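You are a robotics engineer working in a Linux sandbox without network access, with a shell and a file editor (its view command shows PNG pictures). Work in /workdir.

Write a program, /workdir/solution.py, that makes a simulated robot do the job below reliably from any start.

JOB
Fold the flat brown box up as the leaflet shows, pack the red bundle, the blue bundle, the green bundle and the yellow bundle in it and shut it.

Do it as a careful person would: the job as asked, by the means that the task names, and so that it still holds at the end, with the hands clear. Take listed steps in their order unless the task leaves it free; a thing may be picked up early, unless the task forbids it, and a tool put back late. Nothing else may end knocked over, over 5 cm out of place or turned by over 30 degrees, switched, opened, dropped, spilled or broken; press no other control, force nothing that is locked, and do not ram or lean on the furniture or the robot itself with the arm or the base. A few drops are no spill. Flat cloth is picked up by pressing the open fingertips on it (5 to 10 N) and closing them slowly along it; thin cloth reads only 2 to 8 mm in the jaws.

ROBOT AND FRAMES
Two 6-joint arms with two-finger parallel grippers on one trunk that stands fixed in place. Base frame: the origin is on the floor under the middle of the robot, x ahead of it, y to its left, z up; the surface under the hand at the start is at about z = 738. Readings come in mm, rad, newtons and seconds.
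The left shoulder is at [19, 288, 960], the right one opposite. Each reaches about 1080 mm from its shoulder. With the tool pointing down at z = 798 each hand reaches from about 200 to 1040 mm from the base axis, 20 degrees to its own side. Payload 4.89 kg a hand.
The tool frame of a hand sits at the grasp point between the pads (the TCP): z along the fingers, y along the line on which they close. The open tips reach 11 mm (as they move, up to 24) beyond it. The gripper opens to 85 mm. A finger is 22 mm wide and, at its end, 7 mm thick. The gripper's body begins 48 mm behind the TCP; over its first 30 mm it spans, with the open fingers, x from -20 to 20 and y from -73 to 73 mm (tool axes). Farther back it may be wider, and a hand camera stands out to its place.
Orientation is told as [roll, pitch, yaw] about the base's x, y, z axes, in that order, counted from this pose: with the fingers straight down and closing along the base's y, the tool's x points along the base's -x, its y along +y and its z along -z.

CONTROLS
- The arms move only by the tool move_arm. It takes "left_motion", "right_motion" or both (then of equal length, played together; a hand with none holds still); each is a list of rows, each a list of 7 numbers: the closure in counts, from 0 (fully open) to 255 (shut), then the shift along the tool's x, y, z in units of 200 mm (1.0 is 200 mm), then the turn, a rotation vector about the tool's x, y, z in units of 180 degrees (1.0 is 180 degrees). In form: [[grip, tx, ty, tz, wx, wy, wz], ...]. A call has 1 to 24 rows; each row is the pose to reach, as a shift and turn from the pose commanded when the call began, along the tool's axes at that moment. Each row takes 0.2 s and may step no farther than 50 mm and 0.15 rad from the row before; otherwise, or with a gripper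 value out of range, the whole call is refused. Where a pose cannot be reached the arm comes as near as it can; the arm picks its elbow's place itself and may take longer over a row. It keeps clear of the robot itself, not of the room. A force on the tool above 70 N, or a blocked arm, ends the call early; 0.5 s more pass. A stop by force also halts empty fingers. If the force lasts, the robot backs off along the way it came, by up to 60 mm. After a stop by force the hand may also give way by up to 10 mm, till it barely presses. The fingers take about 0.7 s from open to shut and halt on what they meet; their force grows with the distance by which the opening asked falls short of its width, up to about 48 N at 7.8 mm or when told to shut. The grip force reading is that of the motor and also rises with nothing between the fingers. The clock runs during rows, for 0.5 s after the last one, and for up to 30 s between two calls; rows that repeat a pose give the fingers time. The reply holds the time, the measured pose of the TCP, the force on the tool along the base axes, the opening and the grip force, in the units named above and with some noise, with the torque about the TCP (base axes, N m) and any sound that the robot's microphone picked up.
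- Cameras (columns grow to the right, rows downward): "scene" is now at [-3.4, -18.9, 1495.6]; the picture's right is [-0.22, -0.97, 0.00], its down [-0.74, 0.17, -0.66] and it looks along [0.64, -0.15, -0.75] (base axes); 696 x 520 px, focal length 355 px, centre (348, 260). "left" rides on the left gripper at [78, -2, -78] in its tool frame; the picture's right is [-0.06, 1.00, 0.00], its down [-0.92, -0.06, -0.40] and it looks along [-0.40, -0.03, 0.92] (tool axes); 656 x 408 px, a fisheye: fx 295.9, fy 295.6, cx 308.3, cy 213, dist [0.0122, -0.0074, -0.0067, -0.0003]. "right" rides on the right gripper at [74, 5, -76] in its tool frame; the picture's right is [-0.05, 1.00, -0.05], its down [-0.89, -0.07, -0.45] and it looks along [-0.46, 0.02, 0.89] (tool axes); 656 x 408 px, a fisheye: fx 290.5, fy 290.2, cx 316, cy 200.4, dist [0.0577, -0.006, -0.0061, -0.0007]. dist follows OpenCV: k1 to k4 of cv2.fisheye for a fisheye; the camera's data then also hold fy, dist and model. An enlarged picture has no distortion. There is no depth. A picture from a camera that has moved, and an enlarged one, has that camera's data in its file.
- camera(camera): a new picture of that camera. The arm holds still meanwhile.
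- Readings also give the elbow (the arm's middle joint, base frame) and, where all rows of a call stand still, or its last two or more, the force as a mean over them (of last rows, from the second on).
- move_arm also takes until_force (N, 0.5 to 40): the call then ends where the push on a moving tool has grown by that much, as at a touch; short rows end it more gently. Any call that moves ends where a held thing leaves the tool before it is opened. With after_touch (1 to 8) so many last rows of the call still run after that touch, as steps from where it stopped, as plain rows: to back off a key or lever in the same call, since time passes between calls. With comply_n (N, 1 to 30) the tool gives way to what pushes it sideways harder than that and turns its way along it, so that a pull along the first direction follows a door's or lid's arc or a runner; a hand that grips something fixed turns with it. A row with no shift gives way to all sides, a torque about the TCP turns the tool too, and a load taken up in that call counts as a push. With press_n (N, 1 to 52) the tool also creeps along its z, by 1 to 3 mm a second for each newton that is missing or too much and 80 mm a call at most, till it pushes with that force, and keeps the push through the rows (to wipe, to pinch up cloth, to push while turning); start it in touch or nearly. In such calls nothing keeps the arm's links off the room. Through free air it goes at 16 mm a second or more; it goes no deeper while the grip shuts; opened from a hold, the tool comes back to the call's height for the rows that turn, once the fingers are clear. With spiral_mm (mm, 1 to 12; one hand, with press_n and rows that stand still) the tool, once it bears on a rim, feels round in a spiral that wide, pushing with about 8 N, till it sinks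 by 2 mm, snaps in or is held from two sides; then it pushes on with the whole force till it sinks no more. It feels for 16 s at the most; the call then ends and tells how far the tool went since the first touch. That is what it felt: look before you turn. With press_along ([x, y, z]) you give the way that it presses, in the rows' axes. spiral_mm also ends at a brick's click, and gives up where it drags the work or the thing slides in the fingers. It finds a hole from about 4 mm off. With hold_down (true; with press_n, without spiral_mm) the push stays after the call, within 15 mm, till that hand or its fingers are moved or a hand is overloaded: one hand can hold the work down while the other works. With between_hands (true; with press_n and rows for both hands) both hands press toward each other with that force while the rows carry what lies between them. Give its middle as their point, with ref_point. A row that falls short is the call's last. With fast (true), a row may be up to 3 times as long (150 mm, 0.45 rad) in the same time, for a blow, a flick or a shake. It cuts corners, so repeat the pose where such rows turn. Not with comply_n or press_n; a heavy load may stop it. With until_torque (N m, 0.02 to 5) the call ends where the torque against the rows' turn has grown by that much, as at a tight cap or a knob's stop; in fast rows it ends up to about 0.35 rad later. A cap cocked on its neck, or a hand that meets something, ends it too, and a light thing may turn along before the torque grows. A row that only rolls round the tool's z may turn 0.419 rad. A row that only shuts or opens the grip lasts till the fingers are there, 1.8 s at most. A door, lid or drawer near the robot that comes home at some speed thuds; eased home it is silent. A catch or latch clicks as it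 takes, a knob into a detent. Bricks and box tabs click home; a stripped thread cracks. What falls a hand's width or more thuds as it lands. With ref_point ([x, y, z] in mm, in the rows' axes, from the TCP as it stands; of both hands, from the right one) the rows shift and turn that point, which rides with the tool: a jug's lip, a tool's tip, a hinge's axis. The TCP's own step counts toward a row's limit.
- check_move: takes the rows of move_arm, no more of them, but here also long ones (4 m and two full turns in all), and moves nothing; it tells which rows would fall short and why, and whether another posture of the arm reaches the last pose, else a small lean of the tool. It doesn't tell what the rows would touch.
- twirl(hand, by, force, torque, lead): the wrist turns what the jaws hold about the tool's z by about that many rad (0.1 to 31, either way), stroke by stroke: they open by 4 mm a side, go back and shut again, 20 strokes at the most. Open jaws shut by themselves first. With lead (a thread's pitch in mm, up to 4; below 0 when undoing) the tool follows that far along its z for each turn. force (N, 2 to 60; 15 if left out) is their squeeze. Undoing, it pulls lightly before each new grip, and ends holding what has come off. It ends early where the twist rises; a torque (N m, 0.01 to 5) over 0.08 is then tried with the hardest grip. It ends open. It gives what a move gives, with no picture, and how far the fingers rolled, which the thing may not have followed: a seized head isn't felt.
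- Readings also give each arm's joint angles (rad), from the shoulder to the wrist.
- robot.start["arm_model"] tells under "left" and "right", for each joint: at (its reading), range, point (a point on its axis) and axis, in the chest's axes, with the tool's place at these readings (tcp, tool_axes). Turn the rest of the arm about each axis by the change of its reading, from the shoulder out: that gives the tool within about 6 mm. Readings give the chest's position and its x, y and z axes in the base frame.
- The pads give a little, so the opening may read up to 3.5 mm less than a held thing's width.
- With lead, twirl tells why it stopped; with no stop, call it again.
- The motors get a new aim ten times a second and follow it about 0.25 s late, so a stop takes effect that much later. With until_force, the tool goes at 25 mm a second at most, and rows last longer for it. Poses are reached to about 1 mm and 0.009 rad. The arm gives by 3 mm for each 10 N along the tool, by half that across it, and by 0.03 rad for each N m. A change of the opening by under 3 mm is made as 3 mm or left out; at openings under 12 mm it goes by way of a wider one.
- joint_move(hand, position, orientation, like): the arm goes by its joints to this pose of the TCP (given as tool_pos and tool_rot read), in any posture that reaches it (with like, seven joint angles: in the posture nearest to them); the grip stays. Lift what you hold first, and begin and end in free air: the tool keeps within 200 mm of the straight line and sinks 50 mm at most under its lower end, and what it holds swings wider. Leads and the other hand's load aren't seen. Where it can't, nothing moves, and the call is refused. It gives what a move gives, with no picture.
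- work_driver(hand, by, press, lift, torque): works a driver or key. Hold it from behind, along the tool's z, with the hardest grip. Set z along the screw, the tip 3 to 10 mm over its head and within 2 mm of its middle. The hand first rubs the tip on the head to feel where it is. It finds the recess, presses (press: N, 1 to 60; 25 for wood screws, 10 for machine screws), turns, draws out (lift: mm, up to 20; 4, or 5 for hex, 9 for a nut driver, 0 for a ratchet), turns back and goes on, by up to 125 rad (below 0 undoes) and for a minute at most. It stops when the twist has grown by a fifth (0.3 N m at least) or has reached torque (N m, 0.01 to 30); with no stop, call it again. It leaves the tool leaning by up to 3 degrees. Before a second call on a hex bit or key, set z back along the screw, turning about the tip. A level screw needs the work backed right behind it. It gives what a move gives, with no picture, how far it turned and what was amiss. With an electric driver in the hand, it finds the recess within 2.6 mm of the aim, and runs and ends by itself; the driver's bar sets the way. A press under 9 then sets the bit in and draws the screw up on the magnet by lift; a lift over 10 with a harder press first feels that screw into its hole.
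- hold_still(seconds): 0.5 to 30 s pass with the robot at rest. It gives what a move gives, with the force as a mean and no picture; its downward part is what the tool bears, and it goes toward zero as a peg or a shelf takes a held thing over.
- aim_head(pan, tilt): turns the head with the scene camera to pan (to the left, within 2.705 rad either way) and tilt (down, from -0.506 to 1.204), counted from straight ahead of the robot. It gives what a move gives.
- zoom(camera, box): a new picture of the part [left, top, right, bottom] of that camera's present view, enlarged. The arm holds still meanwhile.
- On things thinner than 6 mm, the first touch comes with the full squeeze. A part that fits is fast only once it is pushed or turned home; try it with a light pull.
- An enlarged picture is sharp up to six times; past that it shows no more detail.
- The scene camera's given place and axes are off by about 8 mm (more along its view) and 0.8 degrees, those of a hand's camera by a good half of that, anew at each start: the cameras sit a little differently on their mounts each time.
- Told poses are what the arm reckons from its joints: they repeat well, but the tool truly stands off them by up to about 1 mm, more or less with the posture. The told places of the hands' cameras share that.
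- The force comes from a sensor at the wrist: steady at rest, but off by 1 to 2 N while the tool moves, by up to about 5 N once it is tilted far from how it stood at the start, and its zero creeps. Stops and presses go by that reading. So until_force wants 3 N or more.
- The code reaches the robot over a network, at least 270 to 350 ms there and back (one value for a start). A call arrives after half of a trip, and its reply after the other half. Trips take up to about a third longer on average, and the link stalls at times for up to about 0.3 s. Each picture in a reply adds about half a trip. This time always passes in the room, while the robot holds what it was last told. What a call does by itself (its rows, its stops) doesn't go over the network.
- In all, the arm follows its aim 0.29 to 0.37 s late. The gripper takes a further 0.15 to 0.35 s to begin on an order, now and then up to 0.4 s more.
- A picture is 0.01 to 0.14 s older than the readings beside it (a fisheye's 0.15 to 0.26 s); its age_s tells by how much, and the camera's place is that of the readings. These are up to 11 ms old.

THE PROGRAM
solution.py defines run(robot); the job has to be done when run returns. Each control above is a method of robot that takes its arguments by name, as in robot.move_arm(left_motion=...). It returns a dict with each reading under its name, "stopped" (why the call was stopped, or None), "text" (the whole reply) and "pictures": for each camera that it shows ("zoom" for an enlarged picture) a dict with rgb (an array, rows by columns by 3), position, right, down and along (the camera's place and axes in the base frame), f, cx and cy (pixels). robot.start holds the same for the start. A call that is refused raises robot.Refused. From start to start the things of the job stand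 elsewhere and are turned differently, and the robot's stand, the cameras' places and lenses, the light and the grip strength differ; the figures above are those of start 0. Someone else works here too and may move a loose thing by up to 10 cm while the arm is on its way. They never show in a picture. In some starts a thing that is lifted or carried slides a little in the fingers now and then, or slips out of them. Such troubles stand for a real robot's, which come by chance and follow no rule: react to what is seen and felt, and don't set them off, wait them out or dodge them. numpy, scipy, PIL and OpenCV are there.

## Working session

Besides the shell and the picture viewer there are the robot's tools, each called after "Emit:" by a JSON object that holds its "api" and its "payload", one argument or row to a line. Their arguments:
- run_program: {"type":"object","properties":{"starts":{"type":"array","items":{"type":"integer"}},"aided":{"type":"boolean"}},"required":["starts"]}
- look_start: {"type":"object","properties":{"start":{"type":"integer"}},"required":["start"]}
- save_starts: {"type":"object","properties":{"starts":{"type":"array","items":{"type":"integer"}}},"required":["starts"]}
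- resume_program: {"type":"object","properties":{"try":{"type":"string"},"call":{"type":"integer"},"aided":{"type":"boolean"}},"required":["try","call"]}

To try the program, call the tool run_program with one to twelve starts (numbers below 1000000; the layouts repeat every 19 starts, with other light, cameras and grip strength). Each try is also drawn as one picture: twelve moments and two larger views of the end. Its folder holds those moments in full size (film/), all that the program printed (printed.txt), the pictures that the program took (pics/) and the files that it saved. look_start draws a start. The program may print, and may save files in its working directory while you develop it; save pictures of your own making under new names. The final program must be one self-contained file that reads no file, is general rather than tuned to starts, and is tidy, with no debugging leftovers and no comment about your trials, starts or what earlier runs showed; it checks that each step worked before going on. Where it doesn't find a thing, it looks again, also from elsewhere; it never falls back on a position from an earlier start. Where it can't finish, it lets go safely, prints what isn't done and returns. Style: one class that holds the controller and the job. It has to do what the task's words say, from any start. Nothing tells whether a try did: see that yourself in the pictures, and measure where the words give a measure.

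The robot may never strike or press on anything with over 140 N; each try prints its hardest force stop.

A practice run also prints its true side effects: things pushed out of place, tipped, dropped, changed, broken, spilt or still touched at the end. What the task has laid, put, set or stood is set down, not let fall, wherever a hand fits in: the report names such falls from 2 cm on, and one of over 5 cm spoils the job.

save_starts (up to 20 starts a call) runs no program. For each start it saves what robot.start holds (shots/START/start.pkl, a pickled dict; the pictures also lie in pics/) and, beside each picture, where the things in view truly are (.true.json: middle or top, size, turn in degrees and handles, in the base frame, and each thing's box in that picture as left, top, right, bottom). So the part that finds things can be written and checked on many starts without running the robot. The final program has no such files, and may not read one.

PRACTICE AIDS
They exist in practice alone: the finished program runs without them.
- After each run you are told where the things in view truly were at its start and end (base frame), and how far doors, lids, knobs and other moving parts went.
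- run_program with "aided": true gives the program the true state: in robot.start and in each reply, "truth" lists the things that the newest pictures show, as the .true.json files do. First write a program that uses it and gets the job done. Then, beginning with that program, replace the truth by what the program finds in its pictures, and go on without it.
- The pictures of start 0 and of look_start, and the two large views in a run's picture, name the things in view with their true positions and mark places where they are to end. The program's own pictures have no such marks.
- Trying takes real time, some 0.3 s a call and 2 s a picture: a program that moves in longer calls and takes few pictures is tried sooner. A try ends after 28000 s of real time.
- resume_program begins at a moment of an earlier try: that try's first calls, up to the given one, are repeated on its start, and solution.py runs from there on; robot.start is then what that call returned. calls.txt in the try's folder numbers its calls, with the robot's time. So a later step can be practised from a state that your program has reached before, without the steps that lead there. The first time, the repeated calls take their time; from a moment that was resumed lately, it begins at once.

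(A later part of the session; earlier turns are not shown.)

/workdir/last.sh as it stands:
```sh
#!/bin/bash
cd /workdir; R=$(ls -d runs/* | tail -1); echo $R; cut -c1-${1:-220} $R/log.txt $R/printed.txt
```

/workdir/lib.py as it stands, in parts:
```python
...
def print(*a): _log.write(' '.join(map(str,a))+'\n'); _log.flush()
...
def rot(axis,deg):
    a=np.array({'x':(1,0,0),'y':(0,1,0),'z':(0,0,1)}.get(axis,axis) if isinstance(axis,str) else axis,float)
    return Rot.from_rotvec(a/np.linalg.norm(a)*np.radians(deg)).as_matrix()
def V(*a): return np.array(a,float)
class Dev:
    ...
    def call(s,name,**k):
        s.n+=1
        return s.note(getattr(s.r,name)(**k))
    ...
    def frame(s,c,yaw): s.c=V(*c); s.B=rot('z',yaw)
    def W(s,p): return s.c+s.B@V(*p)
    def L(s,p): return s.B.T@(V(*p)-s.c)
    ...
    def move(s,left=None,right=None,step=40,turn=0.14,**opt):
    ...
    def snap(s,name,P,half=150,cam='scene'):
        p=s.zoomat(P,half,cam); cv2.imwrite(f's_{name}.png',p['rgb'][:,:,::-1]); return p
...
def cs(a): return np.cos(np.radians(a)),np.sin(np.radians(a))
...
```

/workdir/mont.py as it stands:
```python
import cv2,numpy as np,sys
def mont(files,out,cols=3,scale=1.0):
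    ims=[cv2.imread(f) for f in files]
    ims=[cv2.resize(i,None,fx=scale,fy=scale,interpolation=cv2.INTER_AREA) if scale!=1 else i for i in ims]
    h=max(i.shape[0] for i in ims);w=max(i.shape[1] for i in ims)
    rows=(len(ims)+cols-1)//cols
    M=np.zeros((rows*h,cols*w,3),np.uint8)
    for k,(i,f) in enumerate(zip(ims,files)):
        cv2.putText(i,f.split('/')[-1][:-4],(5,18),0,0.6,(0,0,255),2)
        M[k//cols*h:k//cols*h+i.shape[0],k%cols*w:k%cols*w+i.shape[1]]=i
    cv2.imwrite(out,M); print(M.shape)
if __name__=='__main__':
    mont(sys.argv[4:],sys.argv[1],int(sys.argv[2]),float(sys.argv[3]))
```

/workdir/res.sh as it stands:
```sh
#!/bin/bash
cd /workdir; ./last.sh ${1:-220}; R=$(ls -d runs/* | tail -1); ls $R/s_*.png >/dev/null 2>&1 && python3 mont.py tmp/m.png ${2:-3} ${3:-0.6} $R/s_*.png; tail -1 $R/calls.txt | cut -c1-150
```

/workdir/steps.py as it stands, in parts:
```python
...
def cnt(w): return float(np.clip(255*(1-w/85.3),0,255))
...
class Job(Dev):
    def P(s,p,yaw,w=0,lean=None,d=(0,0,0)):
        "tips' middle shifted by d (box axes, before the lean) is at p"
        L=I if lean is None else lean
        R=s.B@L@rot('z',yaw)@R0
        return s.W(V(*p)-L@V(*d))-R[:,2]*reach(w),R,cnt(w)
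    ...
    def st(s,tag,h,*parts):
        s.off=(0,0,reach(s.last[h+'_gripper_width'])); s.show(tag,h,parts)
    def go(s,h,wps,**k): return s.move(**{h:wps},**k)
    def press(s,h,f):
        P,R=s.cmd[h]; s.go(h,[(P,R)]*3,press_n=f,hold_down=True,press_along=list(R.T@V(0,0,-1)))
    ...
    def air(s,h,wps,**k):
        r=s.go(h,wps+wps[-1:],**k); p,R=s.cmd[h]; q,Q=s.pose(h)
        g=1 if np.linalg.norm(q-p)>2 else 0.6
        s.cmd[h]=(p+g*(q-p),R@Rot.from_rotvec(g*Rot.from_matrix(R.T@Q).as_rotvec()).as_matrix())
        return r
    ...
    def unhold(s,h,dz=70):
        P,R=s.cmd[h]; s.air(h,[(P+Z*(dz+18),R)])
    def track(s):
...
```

Emit:
{"api": "resume_program", "payload": {
  "try": "037_start0",
  "call": 135,
  "aided": true
}}

```text
start 0: the program ran to its end; ended at 382 s after 10 calls; force stops 1, the hardest at 79 N; side effects: flat box front is still touched; flat box lid is still touched; picture: runs/038_start0/film.png
truly, at the start (base frame, mm): flat brown box middle [481.0, 111.0, 740.0], turned 9.0 degrees; red bundle middle [639.0, -168.0, 751.0], turned -31.0 degrees; flat brown box inside top [481.0, 112.0, 741.0], turned 9.0 degrees; blue bundle middle [487.0, -483.0, 751.0], turned 57.0 degrees; green bundle middle [707.0, -208.0, 751.0], turned 173.0 degrees; yellow bundle middle [696.0, -357.0, 751.0], turned 179.0 degrees; flat brown box right side middle [598.0, 129.0, 740.0], turned to 0.0 degrees (shut 90.0, open 0.0); leaflet middle [783.0, 136.0, 871.0], turned -97.0 degrees; flat brown box right front ear middle [613.0, 25.0, 740.0], turned to -0.0 degrees (shut 90.0, open 0.0); flat brown box right back ear middle [582.0, 230.0, 740.0], turned to 0.0 degrees (shut 90.0, open 0.0); flat brown box front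 wall middle [497.0, 9.0, 740.0], turned to -0.0 degrees (shut 90.0, open 0.0); flat brown box back wall middle [465.0, 213.0, 740.0], turned to -0.0 degrees (shut 90.0, open 0.0); flat brown box wall top middle [500.0, -16.0, 740.0], turned to -0.0 degrees (shut 90.0, open 0.0); flat brown box inner wall middle [504.0, -40.0, 740.0], turned to 0.0 degrees (shut 90.0, open 0.0); flat brown box right lid wing middle [557.0, 329.0, 740.0], turned to 0.0 degrees (shut 90.0, open 0.0); flat brown box left side middle [364.0, 93.0, 740.0], turned to 0.0 degrees (shut 90.0, open 0.0)
truly, at the end (base frame, mm): flat brown box middle [490.0, 111.0, 740.0], turned 7.0 degrees; red bundle middle [639.0, -168.0, 751.0], turned -31.0 degrees; flat brown box inside top [489.0, 113.0, 741.0], turned 7.0 degrees; blue bundle middle [487.0, -483.0, 751.0], turned 57.0 degrees; green bundle middle [707.0, -208.0, 751.0], turned 173.0 degrees; yellow bundle middle [696.0, -357.0, 751.0], turned 179.0 degrees; flat brown box wall top middle [499.0, 33.0, 783.0], turned to 94.9 degrees (shut 90.0, open 0.0); flat brown box front wall middle [500.0, 30.0, 761.0], turned to 89.3 degrees (shut 90.0, open 0.0); flat brown box inner wall middle [499.0, 37.0, 761.0], turned to 84.1 degrees (shut 90.0, open 0.0); flat brown box lid flap middle [497.0, 50.0, 815.0], turned to 102.2 degrees (shut 90.0, open 0.0); flat brown box lid middle [488.0, 124.0, 808.0], turned to 76.2 degrees (shut 90.0, open 0.0); flat brown box left front ear middle [431.0, 25.0, 761.0], turned to 89.5 degrees (shut 90.0, open 0.0); flat brown box right lid wing middle [577.0, 127.0, 793.0], turned to 101.4 degrees (shut 90.0, open 0.0); flat brown box left lid wing middle [398.0, 104.0, 793.0], turned to 90.5 degrees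 (shut 90.0, open 0.0); flat brown box left side middle [394.0, 99.0, 761.0], turned to 89.7 degrees (shut 90.0, open 0.0); flat brown box right side middle [585.0, 123.0, 761.0], turned to 89.7 degrees (shut 90.0, open 0.0)
truly, parts that move: flat brown box right side turns from 90 (shut) to 0 (open) degrees: 0 at the start, 0 to 90.4 on the way, 89.7 at the end; flat brown box right front ear turns from 90 (shut) to 0 (open) degrees: -0 at the start, -0 to -0 on the way, -0 at the end; flat brown box right back ear turns from 90 (shut) to 0 (open) degrees: 0 at the start, 0 to 89.4 on the way, 84.7 at the end; flat brown box front wall turns from 90 (shut) to 0 (open) degrees: -0 at the start, -0 to 90.6 on the way, 89.3 at the end; flat brown box back wall turns from 90 (shut) to 0 (open) degrees: -0 at the start, -0 to 90.6 on the way, 84.9 at the end; flat brown box wall top turns from 90 (shut) to 0 (open) degrees: -0 at the start, -0 to 95 on the way, 94.9 at the end; flat brown box inner wall turns from 90 (shut) to 0 (open) degrees: 0 at the start, 0 to 92.4 on the way, 84.1 at the end; flat brown box right lid wing turns from 90 (shut) to 0 (open) degrees: 0 at the start, 0 to 101.5 on the way, 101.4 at the end
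```

```bash
cd /workdir && ./res.sh 220
```

```text
runs/038_start0
[1] 72 t=366.9 l [ -1.  -39.7  89.5] F[-0.7 -0.8  2.4] w39.6 bw=90.0 l=73.4 lf=85.8 llw=90.5 rlw=101.4 box[0. 0. 2.] 7.0 t0
   track [488.4 110.8 738. ] 7.43 5
[3] guide t=370.2 r [  0.1 -73.8  58.1] F[ 0.1 -0.4 -1.1] w40.0 bw=89.9 l=73.1 lf=105.8 llw=90.5 rlw=101.4 box[0.6 0.1 2. ] 7.0 t0
[4] 80 t=372.4 l [  0.2 -43.7  75.9] F[-2.1  3.5  9.9] w40.0 bw=90.6 l=79.2 lf=126.6 llw=90.5 rlw=101.4 box[ 1.5 -1.   2. ] 7.0 t0
[5] off t=374.0 r [ -0.2 -90.4  30.2] F[-0.9 -1.5 -0.2] w40.0 bw=90.6 l=80.6 lf=102.3 llw=90.5 rlw=101.4 box[ 1.6 -0.   2. ] 7.0 t0
[6] lid t=376.2 l [ -0.1 -48.5  56.9] F[-0.3 -0.4  2.4] w39.6 bw=90.6 l=88.6 lf=102.2 llw=90.5 rlw=101.4 box[ 1.6 -0.   2. ] 7.0 t0
[7] press t=378.7 l [ -0.1 -48.8  48.6] F[-0.7  0.8 11.9] w40.0 bw=90.6 l=92.2 lf=102.5 llw=90.5 rlw=101.4 box[ 1.6 -0.   2. ] 7.0 t0
[8] up t=381.1 l [ -0.3 -49.4  99.4] F[-0.3 -1.1  1.6] w39.6 bw=84.9 l=76.1 lf=102.2 llw=90.5 rlw=101.4 box[ 1.6 -0.   2. ] 7.0 t0
(312, 1254, 3)
145 382.0 s zoom
```

```bash
cd /workdir
cat > exp/e20.py <<'EOF'
def main(robot):
    s=Job(robot); s.frame([484.5,111.3,738],7.6)
    N=('back wall','lid','lid flap','left lid wing','right lid wing')
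    h='left'; H=V(0,81.5,1.5)
    s.air(h,[s.P((0,250,70),0,0),s.P((0,250,25),0,0)]); s.go(h,[s.P((0,275,25),0,0),s.P((0,292,17),0,0),s.P((0,297,4),0,0),s.P((0,297,4),0,0)],step=10); s.st('flat',h,*N)
    s.go(h,[s.P((0,285,25),0,0),s.P((0,255,30),0,0)],step=10); s.st('rel',h,*N)
    s.go(h,[s.P((0,275,25),0,0),s.P((0,292,17),0,0),s.P((0,297,4),0,0),s.P((0,297,4),0,0)],step=10); s.st('flat',h,*N)
    s.call('hold_still',seconds=8)
    s.go(h,[s.P((0,285,25),0,0),s.P((0,255,30),0,0),s.P((0,255,80),0,0)],step=10); s.st('rel',h,*N)
    s.call('hold_still',seconds=8); s.st('rel',h,*N)
    def pt(a,w,up=0): return s.P(H+rot('x',a)@(V(-91,225,16+up)-H),90,w,rot('x',a-50))
    s.air(h,[s.P((-40,280,110),90,30),pt(0,30,60),pt(0,30)])
    s.go(h,[pt(0,0)]*3); s.st('pinch',h,*N)
    s.go(h,[pt(a,0) for a in range(6,91,6)]); s.st('90',h,*N)
    s.call('hold_still',seconds=4)
    s.go(h,[pt(a,0) for a in range(84,53,-6)]+[pt(54,30)]*4+[pt(54,30,50)]); s.st('rel',h,*N)
    s.go(h,[s.P((-60,170,260),90,30),s.P((0,300,260),90,40,rot('x',-40))])
    h='right'; s.unhold(h,100); s.track()
    k=dict(yaw=-90,w=40,lean=rot('x',50))
    s.air(h,[s.P((0,-80,80),**k),s.P((0,-80,58),**k)])
    s.go(h,[s.P((0,-80,36),**k)],step=5); s.st('touch',h)
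    h='left'; H=V(0,81.5,1.5); u=lambda a: V(0,*cs(a)); L=rot('x',-55)
    def pt(b,l,r=122,off=13): return s.P(H+43.2*u(b)+r*u(b+l)+off*u(b+l-90),90,40,L,11*Z)
    s.air(h,[pt(33,0,200),pt(33,0)])
    s.go(h,[pt(b,0) for b in range(40,91,10)]+[pt(90,a) for a in range(10,51,10)],step=25); s.st('50',h,*N)
    s.snap('c',s.W((0,0,50)),160)
EOF
cat lib.py steps.py exp/e20.py > solution.py
```

```text
(no output)
```

Emit:
{"api": "resume_program", "payload": {
  "try": "030_start0",
  "call": 119,
  "aided": true
}}

```text
start 0: the program ran to its end; ended at 385 s after 20 calls; force stops 0; side effects: flat box front is still touched; flat box roll is still touched; flat box lid is still touched; picture: runs/039_start0/film.png
truly, at the start (base frame, mm): flat brown box middle [481.0, 111.0, 740.0], turned 9.0 degrees; red bundle middle [639.0, -168.0, 751.0], turned -31.0 degrees; flat brown box inside top [481.0, 112.0, 741.0], turned 9.0 degrees; blue bundle middle [487.0, -483.0, 751.0], turned 57.0 degrees; green bundle middle [707.0, -208.0, 751.0], turned 173.0 degrees; yellow bundle middle [696.0, -357.0, 751.0], turned 179.0 degrees; flat brown box right side middle [598.0, 129.0, 740.0], turned to 0.0 degrees (shut 90.0, open 0.0); leaflet middle [783.0, 136.0, 871.0], turned -97.0 degrees; flat brown box right front ear middle [613.0, 25.0, 740.0], turned to -0.0 degrees (shut 90.0, open 0.0); flat brown box right back ear middle [582.0, 230.0, 740.0], turned to 0.0 degrees (shut 90.0, open 0.0); flat brown box front wall middle [497.0, 9.0, 740.0], turned to -0.0 degrees (shut 90.0, open 0.0); flat brown box back wall middle [465.0, 213.0, 740.0], turned to -0.0 degrees (shut 90.0, open 0.0); flat brown box wall top middle [500.0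, -16.0, 740.0], turned to -0.0 degrees (shut 90.0, open 0.0); flat brown box inner wall middle [504.0, -40.0, 740.0], turned to 0.0 degrees (shut 90.0, open 0.0); flat brown box right lid wing middle [557.0, 329.0, 740.0], turned to 0.0 degrees (shut 90.0, open 0.0); flat brown box left side middle [364.0, 93.0, 740.0], turned to 0.0 degrees (shut 90.0, open 0.0)
truly, at the end (base frame, mm): flat brown box middle [484.0, 128.0, 765.0], turned 7.0 degrees; red bundle middle [639.0, -168.0, 751.0], turned -31.0 degrees; flat brown box inside top [484.0, 129.0, 767.0], turned 7.0 degrees; blue bundle middle [487.0, -483.0, 751.0], turned 57.0 degrees; green bundle middle [707.0, -208.0, 751.0], turned 173.0 degrees; yellow bundle middle [696.0, -357.0, 751.0], turned 179.0 degrees; flat brown box lid middle [486.0, 118.0, 852.0], turned to 55.9 degrees (shut 90.0, open 0.0); flat brown box wall top middle [495.0, 41.0, 782.0], turned to 86.5 degrees (shut 90.0, open 0.0); flat brown box front wall middle [495.0, 44.0, 760.0], turned to 89.3 degrees (shut 90.0, open 0.0); flat brown box inner wall middle [494.0, 51.0, 763.0], turned to 92.5 degrees (shut 90.0, open 0.0); flat brown box lid flap middle [497.0, 28.0, 868.0], turned to 28.7 degrees (shut 90.0, open 0.0); flat brown box left front ear middle [425.0, 39.0, 761.0], turned to 89.5 degrees (shut 90.0, open 0.0); flat brown box right lid wing middle [575.0, 122.0, 837.0], turned to 101.4 degrees (shut 90.0, open 0.0); flat brown box left lid wing middle [395.0, 99.0, 837.0], turned to 90.3 degrees (shut 90.0, open 0.0); flat brown box back wall middle [475.0, 198.0, 812.0], turned to 90.6 degrees (shut 90.0, open 0.0); flat brown box left back ear middle [404.0, 186.0, 811.0], turned to 90.0 degrees (shut 90.0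, open 0.0)
truly, parts that move: flat brown box right side turns from 90 (shut) to 0 (open) degrees: 0 at the start, 0 to 90.4 on the way, 89.2 at the end; flat brown box right front ear turns from 90 (shut) to 0 (open) degrees: -0 at the start, -0 to -0 on the way, -0 at the end; flat brown box right back ear turns from 90 (shut) to 0 (open) degrees: 0 at the start, 0 to 90.1 on the way, 90.1 at the end; flat brown box front wall turns from 90 (shut) to 0 (open) degrees: -0 at the start, -0 to 89.6 on the way, 89.3 at the end; flat brown box back wall turns from 90 (shut) to 0 (open) degrees: -0 at the start, -0 to 90.6 on the way, 90.6 at the end; flat brown box wall top turns from 90 (shut) to 0 (open) degrees: -0 at the start, -0 to 86.6 on the way, 86.5 at the end; flat brown box inner wall turns from 90 (shut) to 0 (open) degrees: 0 at the start, 0 to 92.5 on the way, 92.5 at the end; flat brown box right lid wing turns from 90 (shut) to 0 (open) degrees: 0 at the start, 0 to 101.6 on the way, 101.4 at the end
```

```bash
cd /workdir && ./res.sh 220
```

```text
runs/039_start0
[2] flat t=320.7 l [  0.6 297.2   4.2] F[ 1.5 -0.1  2.2] w0.0 bw=0.1 l=-0.1 lf=3.3 llw=101.6? rlw=101.6? box[ 0.5 -0.4  2. ] 8.0 t0
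[3] rel t=323.1 l [ -0.1 254.3  29.6] F[ 0.4  0.2 -0.3] w0.0 bw=0.1 l=-0.1 lf=35.0 llw=101.6 rlw=101.6? box[ 0.5 -0.4  2. ] 8.0 t0
[4] flat t=325.7 l [  0.1 296.7   4.1] F[ 0.6 -0.8  1.3] w0.0 bw=0.1 l=-0.1 lf=2.4 llw=101.6? rlw=101.6? box[ 0.5 -0.4  2. ] 8.0 t0
[6] rel t=337.9 l [ -0.3 254.8  80.1] F[ 0.6  0.2 -0.8] w0.0 bw=0.1 l=-0.1 lf=27.6 llw=101.6? rlw=101.6? box[ 0.5 -0.4  2. ] 8.0 t0
[7] rel t=346.8 l [ -0.5 254.8  79.8] F[ 0.6  0.2 -0.7] w0.0 bw=0.1 l=-0.1 lf=27.6 llw=101.6? rlw=101.6? box[ 0.5 -0.4  2. ] 8.0 t0
[9] pinch t=353.6 l [-91.1 225.1  15.9] F[-2.2 -1.6  2. ] w2.9 bw=0.2 l=-0.2 lf=27.6 llw=90.1 rlw=101.6? box[ 0.5 -0.4  2. ] 8.0 t0
[10] 90 t=357.8 l [-91.1  68.1 145.3] F[-1.2  4.6 -1.7] w2.9 bw=87.8 l=2.8 lf=28.3 llw=90.2 rlw=101.6? box[ 0.5 -0.4  2. ] 8.0 t0
[12] rel t=366.4 l [-90.5 113.9 155.6] F[0.4 0.  0.7] w29.9 bw=39.4 l=-0.0 lf=28.3? llw=90.3 rlw=101.6? box[ 0.5 -0.4  2. ] 7.0 t0
   !! short right [ -1.4   2.2 -21.5]
   track [485.2 111.2 738. ] 7.41 5
[16] touch t=376.6 r [  0.4 -81.1  38.4] F[-0.9 -2.9  7.9] w40.0 box[0.7 6.8 2. ] 7.0 t0
[18] 50 t=384.1 l [  0.8 -12.2 127.5] F[-1.   0.5  3.3] w40.0 bw=90.6 l=55.9 lf=28.7 llw=90.3 rlw=101.4 box[ 1.  16.8 28. ] 7.0 t19
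(312, 1254, 3)
139 385.0 s zoom
```

```bash
cd /workdir
cat > exp/e21.py <<'EOF'
def main(robot):
    s=Job(robot); s.frame([484.5,111.3,738],7.6)
    N=('back wall','lid','lid flap','left lid wing','right lid wing')
    h='left'; H=V(0,81.5,1.5)
    s.air(h,[s.P((0,250,70),0,0),s.P((0,250,22),0,0)]); s.go(h,[s.P((0,275,22),0,0),s.P((0,287,19),0,0)],step=10); s.st('flat',h,*N)
    s.call('hold_still',seconds=5)
    s.go(h,[s.P((0,255,30),0,0),s.P((0,255,80),0,0)],step=20); s.st('rel',h,*N)
    def pt(a,w,up=0): return s.P(H+rot('x',a)@(V(-91,225,16+up)-H),90,w,rot('x',a-50))
    s.air(h,[s.P((-40,280,110),90,30),pt(0,30,60),pt(0,30)])
    s.go(h,[pt(0,0)]*3)
    s.go(h,[pt(a,0) for a in range(6,91,6)]); s.st('90',h,*N)
    s.call('hold_still',seconds=4)
    s.go(h,[pt(a,0) for a in range(84,53,-6)]+[pt(54,30)]*4+[pt(54,30,50)]); s.st('rel',h,*N)
    s.go(h,[s.P((-60,170,260),90,30),s.P((0,300,260),90,40,rot('x',-40))])
    h='right'; s.unhold(h,100); s.track()
    sp=lambda z,w,y=-50: s.P((-96.5,y,z),-90,w,rot('x',50))
    s.air(h,[sp(90,30),sp(30,30)]); s.go(h,[sp(30,0)]*3); s.st('pinch',h)
    h='left'; H=V(0,81.5,1.5); u=lambda a: V(0,*cs(a)); L=rot('x',-55)
    def pt(b,l,r=100,off=13): return s.P(H+43.2*u(b)+r*u(b+l)+off*u(b+l-90),90,40,L,11*Z)
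    s.air(h,[pt(33,0,200),pt(33,0,122)])
    s.go(h,[pt(b,0,122) for b in range(40,91,10)]+[pt(90,a) for a in range(11,56,11)],step=25); s.st('55',h,*N)
    s.snap('a',s.W((0,0,50)),160)
    k=dict(yaw=-90,w=40,lean=rot('x',50))
    s.go('right',[sp(30,25)]*4+[sp(52,25,-70),sp(62,25,-110)]); s.st('off','right',*N); s.track()
    s.go(h,[pt(90,62),pt(90,70)],step=10); s.st('70',h,*N); s.track()
    s.air('right',[s.P((0,-110,62),**k),s.P((0,-100,62),**k)]); s.go('right',[s.P((0,-74,62),**k)],step=5); s.st('guide','right',*N)
    s.move(left=[pt(90,74),pt(90,78)],right=[s.P((0,-74,58),**k)],step=4); s.st('78',h,*N)
    s.snap('b',s.W((0,0,50)),160)
    s.go('right',[s.P((0,-90,59),**k),s.P((0,-100,40),**k),s.P((0,-91,30),**k)]); s.st('off','right',*N)
    s.go(h,[pt(90,a) for a in (84,88)],step=4,until_force=15); s.st('lid',h,*N)
    s.go(h,[pt(90,90,off=6)]*5,step=3); s.st('press',h,*N)
    s.go(h,[pt(90,90,off=60)]*2,step=10); s.st('up',h,*N)
    s.snap('c',s.W((0,0,50)),160)
EOF
cat lib.py steps.py exp/e21.py > solution.py
```

```text
(no output)
```

Emit:
{"api": "resume_program", "payload": {
  "try": "030_start0",
  "call": 119,
  "aided": true
}}

```text
start 0: the program ran to its end; ended at 391 s after 29 calls; force stops 0; side effects: flat box lid is still touched; picture: runs/040_start0/film.png
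truly, at the start (base frame, mm): flat brown box middle [481.0, 111.0, 740.0], turned 9.0 degrees; red bundle middle [639.0, -168.0, 751.0], turned -31.0 degrees; flat brown box inside top [481.0, 112.0, 741.0], turned 9.0 degrees; blue bundle middle [487.0, -483.0, 751.0], turned 57.0 degrees; green bundle middle [707.0, -208.0, 751.0], turned 173.0 degrees; yellow bundle middle [696.0, -357.0, 751.0], turned 179.0 degrees; flat brown box right side middle [598.0, 129.0, 740.0], turned to 0.0 degrees (shut 90.0, open 0.0); leaflet middle [783.0, 136.0, 871.0], turned -97.0 degrees; flat brown box right front ear middle [613.0, 25.0, 740.0], turned to -0.0 degrees (shut 90.0, open 0.0); flat brown box right back ear middle [582.0, 230.0, 740.0], turned to 0.0 degrees (shut 90.0, open 0.0); flat brown box front wall middle [497.0, 9.0, 740.0], turned to -0.0 degrees (shut 90.0, open 0.0); flat brown box back wall middle [465.0, 213.0, 740.0], turned to -0.0 degrees (shut 90.0, open 0.0); flat brown box wall top middle [500.0, -16.0, 740.0], turned to -0.0 degrees (shut 90.0, open 0.0); flat brown box inner wall middle [504.0, -40.0, 740.0], turned to 0.0 degrees (shut 90.0, open 0.0); flat brown box right lid wing middle [557.0, 329.0, 740.0], turned to 0.0 degrees (shut 90.0, open 0.0); flat brown box left side middle [364.0, 93.0, 740.0], turned to 0.0 degrees (shut 90.0, open 0.0)
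truly, at the end (base frame, mm): flat brown box middle [520.0, 5.0, 740.0], turned 11.0 degrees; red bundle middle [639.0, -168.0, 751.0], turned -31.0 degrees; flat brown box inside top [520.0, 7.0, 741.0], turned 11.0 degrees; blue bundle middle [487.0, -483.0, 751.0], turned 57.0 degrees; green bundle middle [707.0, -208.0, 751.0], turned 173.0 degrees; yellow bundle middle [696.0, -357.0, 751.0], turned 179.0 degrees; flat brown box wall top middle [535.0, -72.0, 783.0], turned to 93.7 degrees (shut 90.0, open 0.0); flat brown box lid middle [515.0, 31.0, 827.0], turned to 63.8 degrees (shut 90.0, open 0.0); flat brown box inner wall middle [535.0, -68.0, 761.0], turned to 85.4 degrees (shut 90.0, open 0.0); flat brown box front wall middle [536.0, -75.0, 761.0], turned to 89.3 degrees (shut 90.0, open 0.0); flat brown box left front ear middle [468.0, -85.0, 761.0], turned to 89.6 degrees (shut 90.0, open 0.0); flat brown box lid flap middle [529.0, -39.0, 857.0], turned to 93.1 degrees (shut 90.0, open 0.0); flat brown box left lid wing middle [427.0, 2.0, 815.0], turned to 90.1 degrees (shut 90.0, open 0.0); flat brown box back wall middle [504.0, 89.0, 761.0], turned to 80.5 degrees (shut 90.0, open 0.0); flat brown box left side middle [426.0, -13.0, 761.0], turned to 91.4 degrees (shut 90.0, open 0.0); flat brown box right lid wing middle [604.0, 37.0, 816.0], turned to 101.4 degrees (shut 90.0, open 0.0)
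truly, parts that move: flat brown box right side turns from 90 (shut) to 0 (open) degrees: 0 at the start, 0 to 90.4 on the way, 89.2 at the end; flat brown box right front ear turns from 90 (shut) to 0 (open) degrees: -0 at the start, -0 to -0 on the way, -0 at the end; flat brown box right back ear turns from 90 (shut) to 0 (open) degrees: 0 at the start, 0 to 90.3 on the way, 90.2 at the end; flat brown box front wall turns from 90 (shut) to 0 (open) degrees: -0 at the start, -0 to 89.4 on the way, 89.3 at the end; flat brown box back wall turns from 90 (shut) to 0 (open) degrees: -0 at the start, -0 to 90.7 on the way, 80.5 at the end; flat brown box wall top turns from 90 (shut) to 0 (open) degrees: -0 at the start, -0 to 93.7 on the way, 93.7 at the end; flat brown box inner wall turns from 90 (shut) to 0 (open) degrees: 0 at the start, 0 to 92.4 on the way, 85.4 at the end; flat brown box right lid wing turns from 90 (shut) to 0 (open) degrees: 0 at the start, 0 to 101.6 on the way, 101.4 at the end
```

```bash
cd /workdir && ./res.sh 220
```

```text
runs/040_start0
[2] flat t=320.1 l [  0.7 287.5  19.2] F[ 0.3 -1.6  0.6] w0.0 bw=0.2 l=-0.2 lf=46.8 llw=101.6? rlw=101.6? box[ 0.5 -0.4  2. ] 8.0 t0
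[4] rel t=327.9 l [  0.1 255.   80.3] F[ 0.1  0.4 -0.4] w0.0 bw=0.2 l=-0.2 lf=73.1 llw=101.6? rlw=101.6? box[ 0.5 -0.4  2. ] 8.0 t0
[7] 90 t=338.8 l [-91.5  67.9 144.9] F[ 0.3  4.6 -2.4] w2.9 bw=87.5 l=3.2 lf=73.7 llw=90.0 rlw=101.6? box[ 0.5 -0.4  2. ] 8.0 t0
[9] rel t=347.4 l [-90.7 113.9 155.1] F[0.9 0.1 0. ] w29.9 bw=39.3 l=-0.0 lf=73.7? llw=90.1 rlw=101.6? box[ 0.5 -0.4  2. ] 7.0 t0
   !! short right [ -1.3   1.8 -21.7]
   track [485.4 111.2 738. ] 7.43 5
[13] pinch t=357.4 r [-98.4 -50.8  30.3] F[-5.2 -1.4 20. ] w3.2 box[-1.9 -4.  21. ] 6.0 t14
[15] 55 t=365.1 l [  0.4  -0.7 107.6] F[-0.1  3.7  7.1] w40.0 bw=90.7 l=60.8 lf=73.8? llw=90.1 rlw=101.4 box[ 0.1 -4.2 21. ] 6.0 t14
[18] off t=370.0 r [ -97.5 -109.9   56.7] F[-0.   0.7 -1.2] w24.8 bw=85.4 l=48.4 lf=74.0 llw=90.1 rlw=101.4 box[  3.5 -31.9   2. ] 8.0 t0
   track [493.4  80.4 738. ] 8.07 4
[19] 70 t=372.4 l [  1.  -15.4  88.8] F[ 0.3  3.1 14. ] w40.3 bw=90.6 l=60.2 lf=73.0 llw=90.1 rlw=101.4 box[  3.6 -29.2   2. ] 8.0 t0
   track [500.9  52.1 738. ] 7.71 3
[21] guide t=376.7 r [ -0.1 -73.5  61.7] F[-0.3  0.1 -1.4] w40.0 bw=90.6 l=61.3 lf=79.4 llw=90.1 rlw=101.4 box[ 7.3 -7.1  2. ] 13.0 t0
[22] 78 t=379.9 l [  2.1 -21.2  77.4] F[ 0.3  2.4 16.3] w40.3 bw=90.6 l=67.5 lf=155.3 llw=90.1 rlw=101.4 box[ 11.  -38.9   2. ] 12.0 t0
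[24] off t=382.0 r [  2.7 -89.3  38.8] F[ 0.9  5.5 22.4] w40.7 bw=90.5 l=72.9 lf=130.1 llw=90.1 rlw=101.4 box[ 11.  -38.9   2. ] 12.0 t0
[25] lid t=384.0 l [  0.9 -23.5  66.1] F[-1.6  1.2  5.6] w40.0 bw=90.1 l=79.3 lf=148.5 llw=90.1 rlw=101.4? box[ 12. -39.   2.] 12.0 t0
   !! short left [ 0.7  3.7 19.3]
[26] press t=387.4 l [  1.3 -24.1  64.4] F[-3.2  9.8 59.8] w42.1 bw=90.7 l=79.6 lf=150.3 llw=90.1 rlw=101.4? box[ 12. -39.   2.] 12.0 t0
   >> 27 stopped in row 5 (left hand): the held thing left the tool; the commanded pose is now the  | 
[28] up t=390.5 l [  0.4 -27.3  98.4] F[-0.4 -1.   1.3] w40.0 bw=80.6 l=63.8 lf=93.1 llw=90.1 rlw=101.4 box[ 12.7 -49.2   2. ] 11.0 t0
(312, 1254, 3)
148 390.8 s zoom
```

```bash
cd /workdir
cat > exp/e22.py <<'EOF'
def main(robot):
    s=Job(robot); s.frame([485.4,111.2,738],7.43); h='right'
    N=('back wall','lid','lid flap','left lid wing','right lid wing')
    for c,yaw,x in (((639,-168,751),-31,63),((707,-208,751),173,21),((696,-357,751),179,-21)):
        c=s.L(c); yaw=yaw-7.6-90; yaw=(yaw+180)%180-180
        s.air(h,[s.P((0,-60,130),-90,60),s.P((*c[:2],130),yaw,60),s.P((*c[:2],6),yaw,60)])
        P,R=s.cmd[h];g=cnt(20); s.go(h,[(P+Z*4,R,g)]*3)
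        q=lambda p,yaw: (*s.P(p,yaw,26)[:2],g)
        s.go(h,[q((*c[:2],110),yaw),q((x,0,110),-90),q((x,0,9),-90)])
        P,R=s.cmd[h]; s.go(h,[(P,R,cnt(33))]*3+[(P+Z*100,R)])
    s.call('aim_head',pan=0.15,tilt=0.95)
    k=dict(yaw=-90,w=36,lean=rot('x',55))
    s.air(h,[s.P((0,-10,100),**k),s.P((0,-10,48),**k)]); s.go(h,[s.P((0,-10,25),**k)],step=3,until_force=5); s.st('hold',h); print('CALLS',s.n)
    h='left'; H=V(0,81.5,1.5); u=lambda a: V(0,*cs(a)); L=rot('x',-55)
    def pt(b,l,r=100,off=13): return s.P(H+43.2*u(b)+r*u(b+l)+off*u(b+l-90),90,40,L,11*Z)
    s.air(h,[pt(33,0,200),pt(33,0,122)])
    s.go(h,[pt(b,0,122-(b-40)*.44) for b in range(40,91,10)]+[pt(90,a) for a in range(12,49,12)],step=25); s.st('48',h,*N)
    s.snap('a',s.W((0,0,50)),160)
    s.go('right',[s.P((0,-20,55),**k),s.P((0,-100,70),**k),s.P((0,-105,50),**k),s.P((0,-91,30),**k)]); s.st('off','right',*N)
    s.go(h,[pt(90,58),pt(90,68)],step=10); s.st('68',h,*N); s.track()
    s.air('right',[s.P((0,-110,40),**k),s.P((0,-105,68),**k)]); s.go('right',[s.P((0,-70,68),**k)],step=5); s.st('guide','right',*N)
    s.move(left=[pt(90,73),pt(90,79)],right=[s.P((0,-70,58),**k)],step=4,until_force=20); s.st('79',h,*N)
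    s.snap('b',s.W((0,0,50)),160)
    s.go('right',[s.P((0,-90,59),**k),s.P((0,-100,40),**k),s.P((0,-91,30),**k)]); s.st('off','right',*N)
    s.go(h,[pt(90,a) for a in (84,88)],step=4,until_force=15); s.st('lid',h,*N)
    s.go(h,[pt(90,90,off=6)]*5,step=3); s.st('press',h,*N); print('CALLS',s.n)
    s.go(h,[pt(90,90,125,off=6)]*5,step=4); s.st('drag',h,*N)
    s.go(h,[pt(90,90,120,off=60)]*2,step=10); s.st('up',h,*N)
    s.snap('c',s.W((0,0,50)),160)
EOF
cat lib.py steps.py exp/e22.py > solution.py
```

```text
(no output)
```

Emit:
{"api": "resume_program", "payload": {
  "try": "040_start0",
  "call": 130,
  "aided": true
}}

```text
start 0: the program ran to its end; ended at 439 s after 32 calls; force stops 0; side effects: flat box back is still touched; flat box lid is still touched; picture: runs/041_start0/film.png
truly, at the start (base frame, mm): flat brown box middle [481.0, 111.0, 740.0], turned 9.0 degrees; red bundle middle [639.0, -168.0, 751.0], turned -31.0 degrees; flat brown box inside top [481.0, 112.0, 741.0], turned 9.0 degrees; blue bundle middle [487.0, -483.0, 751.0], turned 57.0 degrees; green bundle middle [707.0, -208.0, 751.0], turned 173.0 degrees; yellow bundle middle [696.0, -357.0, 751.0], turned 179.0 degrees; flat brown box right side middle [598.0, 129.0, 740.0], turned to 0.0 degrees (shut 90.0, open 0.0); leaflet middle [783.0, 136.0, 871.0], turned -97.0 degrees; flat brown box right front ear middle [613.0, 25.0, 740.0], turned to -0.0 degrees (shut 90.0, open 0.0); flat brown box right back ear middle [582.0, 230.0, 740.0], turned to 0.0 degrees (shut 90.0, open 0.0); flat brown box front wall middle [497.0, 9.0, 740.0], turned to -0.0 degrees (shut 90.0, open 0.0); flat brown box back wall middle [465.0, 213.0, 740.0], turned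 to -0.0 degrees (shut 90.0, open 0.0); flat brown box wall top middle [500.0, -16.0, 740.0], turned to -0.0 degrees (shut 90.0, open 0.0); flat brown box inner wall middle [504.0, -40.0, 740.0], turned to 0.0 degrees (shut 90.0, open 0.0); flat brown box right lid wing middle [557.0, 329.0, 740.0], turned to 0.0 degrees (shut 90.0, open 0.0); flat brown box left side middle [364.0, 93.0, 740.0], turned to 0.0 degrees (shut 90.0, open 0.0)
truly, at the end (base frame, mm): flat brown box middle [526.0, -206.0, 740.0], turned 7.0 degrees; red bundle middle [592.0, -193.0, 754.0], turned 7.0 degrees; flat brown box inside top [526.0, -204.0, 741.0], turned 7.0 degrees; blue bundle middle [487.0, -483.0, 751.0], turned 57.0 degrees; green bundle middle [552.0, -224.0, 754.0], turned -173.0 degrees; yellow bundle middle [507.0, -225.0, 754.0], turned -172.0 degrees; flat brown box lid middle [509.0, -72.0, 847.0], turned to 7.6 degrees (shut 90.0, open 0.0); flat brown box back wall middle [514.0, -114.0, 758.0], turned to 58.8 degrees (shut 90.0, open 0.0); flat brown box lid flap middle [507.0, -58.0, 923.0], turned to 93.2 degrees (shut 90.0, open 0.0); flat brown box left back ear middle [444.0, -136.0, 762.0], turned to 86.9 degrees (shut 90.0, open 0.0); flat brown box right back ear middle [588.0, -118.0, 762.0], turned to 86.9 degrees (shut 90.0, open 0.0); flat brown box right lid wing middle [599.0, -75.0, 856.0], turned to 101.4 degrees (shut 90.0, open 0.0); flat brown box left lid wing middle [419.0, -98.0, 856.0], turned to 90.1 degrees (shut 90.0, open 0.0); flat brown box left side middle [430.0, -218.0, 761.0], turned to 89.3 degrees (shut 90.0, open 0.0); flat brown box right side middle [622.0, -194.0, 761.0], turned to 89.2 degrees (shut 90.0, open 0.0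); flat brown box inner wall middle [535.0, -280.0, 762.0], turned to 92.6 degrees (shut 90.0, open 0.0)
truly, parts that move: flat brown box right side turns from 90 (shut) to 0 (open) degrees: 0 at the start, 0 to 90.4 on the way, 89.2 at the end; flat brown box right front ear turns from 90 (shut) to 0 (open) degrees: -0 at the start, -0 to -0 on the way, -0 at the end; flat brown box right back ear turns from 90 (shut) to 0 (open) degrees: 0 at the start, 0 to 89.3 on the way, 86.9 at the end; flat brown box front wall turns from 90 (shut) to 0 (open) degrees: -0 at the start, -0 to 89.3 on the way, 89.3 at the end; flat brown box back wall turns from 90 (shut) to 0 (open) degrees: -0 at the start, -0 to 87.7 on the way, 58.8 at the end; flat brown box wall top turns from 90 (shut) to 0 (open) degrees: -0 at the start, -0 to 86.6 on the way, 86.4 at the end; flat brown box inner wall turns from 90 (shut) to 0 (open) degrees: 0 at the start, 0 to 92.6 on the way, 92.6 at the end; flat brown box right lid wing turns from 90 (shut) to 0 (open) degrees: 0 at the start, 0 to 101.6 on the way, 101.4 at the end
```

```bash
cd /workdir && ./res.sh 220
```

```text
runs/041_start0
[15] hold t=400.3 r [ 0.9 -9.2 37.7] F[ 0.4  0.1 -0.1] w36.0 box[-0.4 -0.1  2. ] 7.0 t0
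CALLS 15
[17] 48 t=407.5 l [  0.1   6.9 115.5] F[-0.9  0.1  2.5] w40.0 bw=83.3 l=6.1 lf=73.9 llw=90.1 rlw=101.5 box[ -0.8 -87.8   2. ] 7.0 t0
[20] off t=410.8 r [  0.7 -93.3  37.6] F[-1.5 -5.  21.1] w36.4 bw=65.8 l=3.7 lf=73.9 llw=90.1 rlw=101.5 box[  -0.4 -131.3    2. ] 7.0 t0
[21] 68 t=412.5 l [ -0.8 -15.1  88.8] F[-1.2  0.2  2.5] w40.0 bw=71.9 l=4.4 lf=74.0 llw=90.1 rlw=101.5 box[  -0.4 -131.3    2. ] 7.0 t0
   track [502.1 -18.9 738. ] 7.11 3
[23] guide t=417.3 r [  0.1 -70.2  68. ] F[ 0.1  0.1 -1.2] w36.0 bw=49.0? l=1.0 lf=74.0 llw=90.1 rlw=101.4 box[ -1.  -55.4   2. ] 7.0 t0
[25] 79 t=426.6 l [  0.3 -23.4  71.1] F[-0.1 -0.9  1.6] w40.0 bw=53.3 l=1.1 lf=74.0 llw=90.1 rlw=101.4 box[   0.8 -170.5    2. ] 7.0 t0
[27] off t=428.7 r [ -0.3 -91.4  29.9] F[-0.1 -0.3 -1.5] w36.0 bw=53.1 l=1.1 lf=74.0 llw=90.1 rlw=101.4 box[   0.8 -170.5    2. ] 7.0 t0
[28] lid t=430.7 l [  0.2 -27.   55.3] F[-1.   0.1  2. ] w40.0 bw=48.9 l=1.1 lf=74.0 llw=90.1 rlw=101.4 box[   0.8 -170.5    2. ] 7.0 t0
[29] press t=433.2 l [  0.2 -26.9  45.6] F[-0.2 -1.   2. ] w40.0 bw=46.0 l=1.1 lf=87.5 llw=90.1 rlw=101.4 box[   0.8 -170.5    2. ] 7.0 t0
CALLS 29
[30] drag t=436.4 l [  0.5 -51.8  45. ] F[-0.2 -0.7  0.6] w40.0 bw=46.8 l=0.7 lf=93.3 llw=90.1 rlw=101.4 box[   0.3 -190.6    2. ] 7.0 t0
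[31] up t=438.8 l [  0.3 -46.5  98.8] F[-0.6 -0.  -0.4] w40.0 bw=58.8 l=7.6 lf=93.2 llw=90.1 rlw=101.4 box[   0.6 -188.6    2. ] 7.0 t0
(312, 1254, 3)
162 439.1 s zoom
```

```bash
cd /workdir
python3 - <<'EOF'
t=open('exp/e22.py').read().split('\n')
i=[k for k,l in enumerate(t) if l.startswith('    for c,yaw')][0]; j=[k for k,l in enumerate(t) if "h='left'" in l][0]
t[i:j]=["    k=dict(yaw=-90,w=36,lean=rot('x',55))","    P,R=s.cmd[h]; s.go(h,[(P-Z*6,R)]*2); s.st('hold',h)"]
open('exp/e23.py','w').write('\n'.join(t))
EOF
cat lib.py steps.py exp/e23.py > solution.py
```

```text
(no output)
```

Emit:
{"api": "resume_program", "payload": {
  "try": "041_start0",
  "call": 145,
  "aided": true
}}

```text
start 0: the program ran to its end; ended at 433 s after 17 calls; force stops 0; side effects: flat box front is still touched; flat box lid is still touched; picture: runs/042_start0/film.png
truly, at the start (base frame, mm): flat brown box middle [481.0, 111.0, 740.0], turned 9.0 degrees; red bundle middle [639.0, -168.0, 751.0], turned -31.0 degrees; flat brown box inside top [481.0, 112.0, 741.0], turned 9.0 degrees; blue bundle middle [487.0, -483.0, 751.0], turned 57.0 degrees; green bundle middle [707.0, -208.0, 751.0], turned 173.0 degrees; yellow bundle middle [696.0, -357.0, 751.0], turned 179.0 degrees; flat brown box right side middle [598.0, 129.0, 740.0], turned to 0.0 degrees (shut 90.0, open 0.0); leaflet middle [783.0, 136.0, 871.0], turned -97.0 degrees; flat brown box right front ear middle [613.0, 25.0, 740.0], turned to -0.0 degrees (shut 90.0, open 0.0); flat brown box right back ear middle [582.0, 230.0, 740.0], turned to 0.0 degrees (shut 90.0, open 0.0); flat brown box front wall middle [497.0, 9.0, 740.0], turned to -0.0 degrees (shut 90.0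, open 0.0); flat brown box back wall middle [465.0, 213.0, 740.0], turned to -0.0 degrees (shut 90.0, open 0.0); flat brown box wall top middle [500.0, -16.0, 740.0], turned to -0.0 degrees (shut 90.0, open 0.0); flat brown box inner wall middle [504.0, -40.0, 740.0], turned to 0.0 degrees (shut 90.0, open 0.0); flat brown box right lid wing middle [557.0, 329.0, 740.0], turned to 0.0 degrees (shut 90.0, open 0.0); flat brown box left side middle [364.0, 93.0, 740.0], turned to 0.0 degrees (shut 90.0, open 0.0)
truly, at the end (base frame, mm): flat brown box middle [487.0, 108.0, 740.0], turned 7.0 degrees; red bundle middle [553.0, 116.0, 754.0], turned 8.0 degrees; flat brown box inside top [487.0, 109.0, 741.0], turned 7.0 degrees; blue bundle middle [487.0, -483.0, 751.0], turned 57.0 degrees; green bundle middle [510.0, 107.0, 754.0], turned -173.0 degrees; yellow bundle middle [467.0, 102.0, 754.0], turned -173.0 degrees; flat brown box wall top middle [497.0, 30.0, 783.0], turned to 86.6 degrees (shut 90.0, open 0.0); flat brown box front wall middle [497.0, 26.0, 761.0], turned to 89.3 degrees (shut 90.0, open 0.0); flat brown box inner wall middle [497.0, 33.0, 762.0], turned to 92.4 degrees (shut 90.0, open 0.0); flat brown box lid flap middle [495.0, 44.0, 817.0], turned to 92.8 degrees (shut 90.0, open 0.0); flat brown box lid middle [486.0, 121.0, 808.0], turned to 75.8 degrees (shut 90.0, open 0.0); flat brown box left front ear middle [428.0, 21.0, 762.0], turned to 89.5 degrees (shut 90.0, open 0.0); flat brown box right lid wing middle [575.0, 124.0, 794.0], turned to 101.4 degrees (shut 90.0, open 0.0); flat brown box left lid wing middle [395.0, 101.0, 794.0], turned to 90.1 degrees (shut 90.0, open 0.0); flat brown box left side middle [391.0, 96.0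, 761.0], turned to 89.4 degrees (shut 90.0, open 0.0); flat brown box right side middle [583.0, 120.0, 761.0], turned to 89.4 degrees (shut 90.0, open 0.0)
truly, parts that move: flat brown box right side turns from 90 (shut) to 0 (open) degrees: 0 at the start, 0 to 89.4 on the way, 89.4 at the end; flat brown box right front ear turns from 90 (shut) to 0 (open) degrees: -0 at the start, -0 to -0 on the way, -0 at the end; flat brown box right back ear turns from 90 (shut) to 0 (open) degrees: 0 at the start, 0 to 90.1 on the way, 90 at the end; flat brown box front wall turns from 90 (shut) to 0 (open) degrees: -0 at the start, -0 to 90.1 on the way, 89.3 at the end; flat brown box back wall turns from 90 (shut) to 0 (open) degrees: -0 at the start, -0 to 90.7 on the way, 84.8 at the end; flat brown box wall top turns from 90 (shut) to 0 (open) degrees: -0 at the start, -0 to 86.6 on the way, 86.6 at the end; flat brown box inner wall turns from 90 (shut) to 0 (open) degrees: 0 at the start, 0 to 92.4 on the way, 92.4 at the end; flat brown box right lid wing turns from 90 (shut) to 0 (open) degrees: 0 at the start, 0 to 101.5 on the way, 101.4 at the end
```

```bash
cd /workdir && ./res.sh 220
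```

```text
runs/042_start0
[1] hold t=401.6 r [ 1.  -9.4 37.7] F[-0.4  1.1 15.3] w36.0 box[-0.4 -0.1  2. ] 7.0 t0
[3] 48 t=408.8 l [ -0.3   7.6 115.4] F[0.9 0.5 3.2] w40.0 bw=90.6 l=47.7 lf=73.8 llw=90.1 rlw=101.5 box[-0.4 -0.1  2. ] 7.0 t0
[6] off t=412.1 r [ -0.5 -91.3  29.9] F[ 0.1 -0.  -0.7] w36.0 bw=90.6 l=47.4 lf=73.8 llw=90.1 rlw=101.5 box[-0.6 -1.1  2. ] 7.0 t0
[7] 68 t=413.9 l [  0.3 -14.7  88.4] F[-0.5  0.4  2.6] w40.0 bw=90.6 l=68.7 lf=73.8 llw=90.1 rlw=101.4 box[ 0.3 -2.3  2. ] 7.0 t0
   track [486. 109. 738.] 7.09 5
[9] guide t=417.8 r [  0.3 -70.8  68. ] F[-0.4 -1.3 -1.2] w36.0 bw=90.4 l=68.5 lf=108.3 llw=90.1 rlw=101.4 box[0. 0. 2.] 7.0 t0
[10] 79 t=420.0 l [  0.9 -21.9  73.5] F[-1.6  2.8 12.4] w40.0 bw=90.6 l=77.8 lf=147.5 llw=90.1 rlw=101.4 box[ 0.5 -4.1  2. ] 7.0 t0
[12] off t=422.1 r [  0.3 -91.7  30.1] F[ 0.2 -0.7 -0.4] w36.0 bw=90.5 l=80.2 lf=95.6 llw=90.1 rlw=101.4 box[ 0.7 -2.1  2. ] 7.0 t0
[13] lid t=424.1 l [  0.4 -26.6  55.3] F[-0.5 -1.4  3.3] w40.0 bw=90.5 l=89.4 lf=92.8 llw=90.1 rlw=101.4 box[ 0.9 -1.1  2. ] 7.0 t0
[14] press t=426.7 l [  0.3 -26.4  50.2] F[-2.3  2.6 18.9] w40.3 bw=90.6 l=91.9 lf=92.8 llw=90.1 rlw=101.4 box[ 0.9 -1.1  2. ] 7.0 t0
CALLS 14
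[15] drag t=429.8 l [  1.2 -49.4  49.2] F[-0.5  6.4 15.6] w40.3 bw=90.7 l=91.9 lf=92.9 llw=90.1 rlw=101.4 box[ 1.6 -3.2  2. ] 7.0 t0
[16] up t=432.2 l [  0.2 -46.7  98.8] F[ 0.1 -1.   1.6] w40.0 bw=84.8 l=75.8 lf=92.8 llw=90.1 rlw=101.4 box[ 0.9 -1.1  2. ] 7.0 t0
(312, 1254, 3)
162 432.5 s zoom
```

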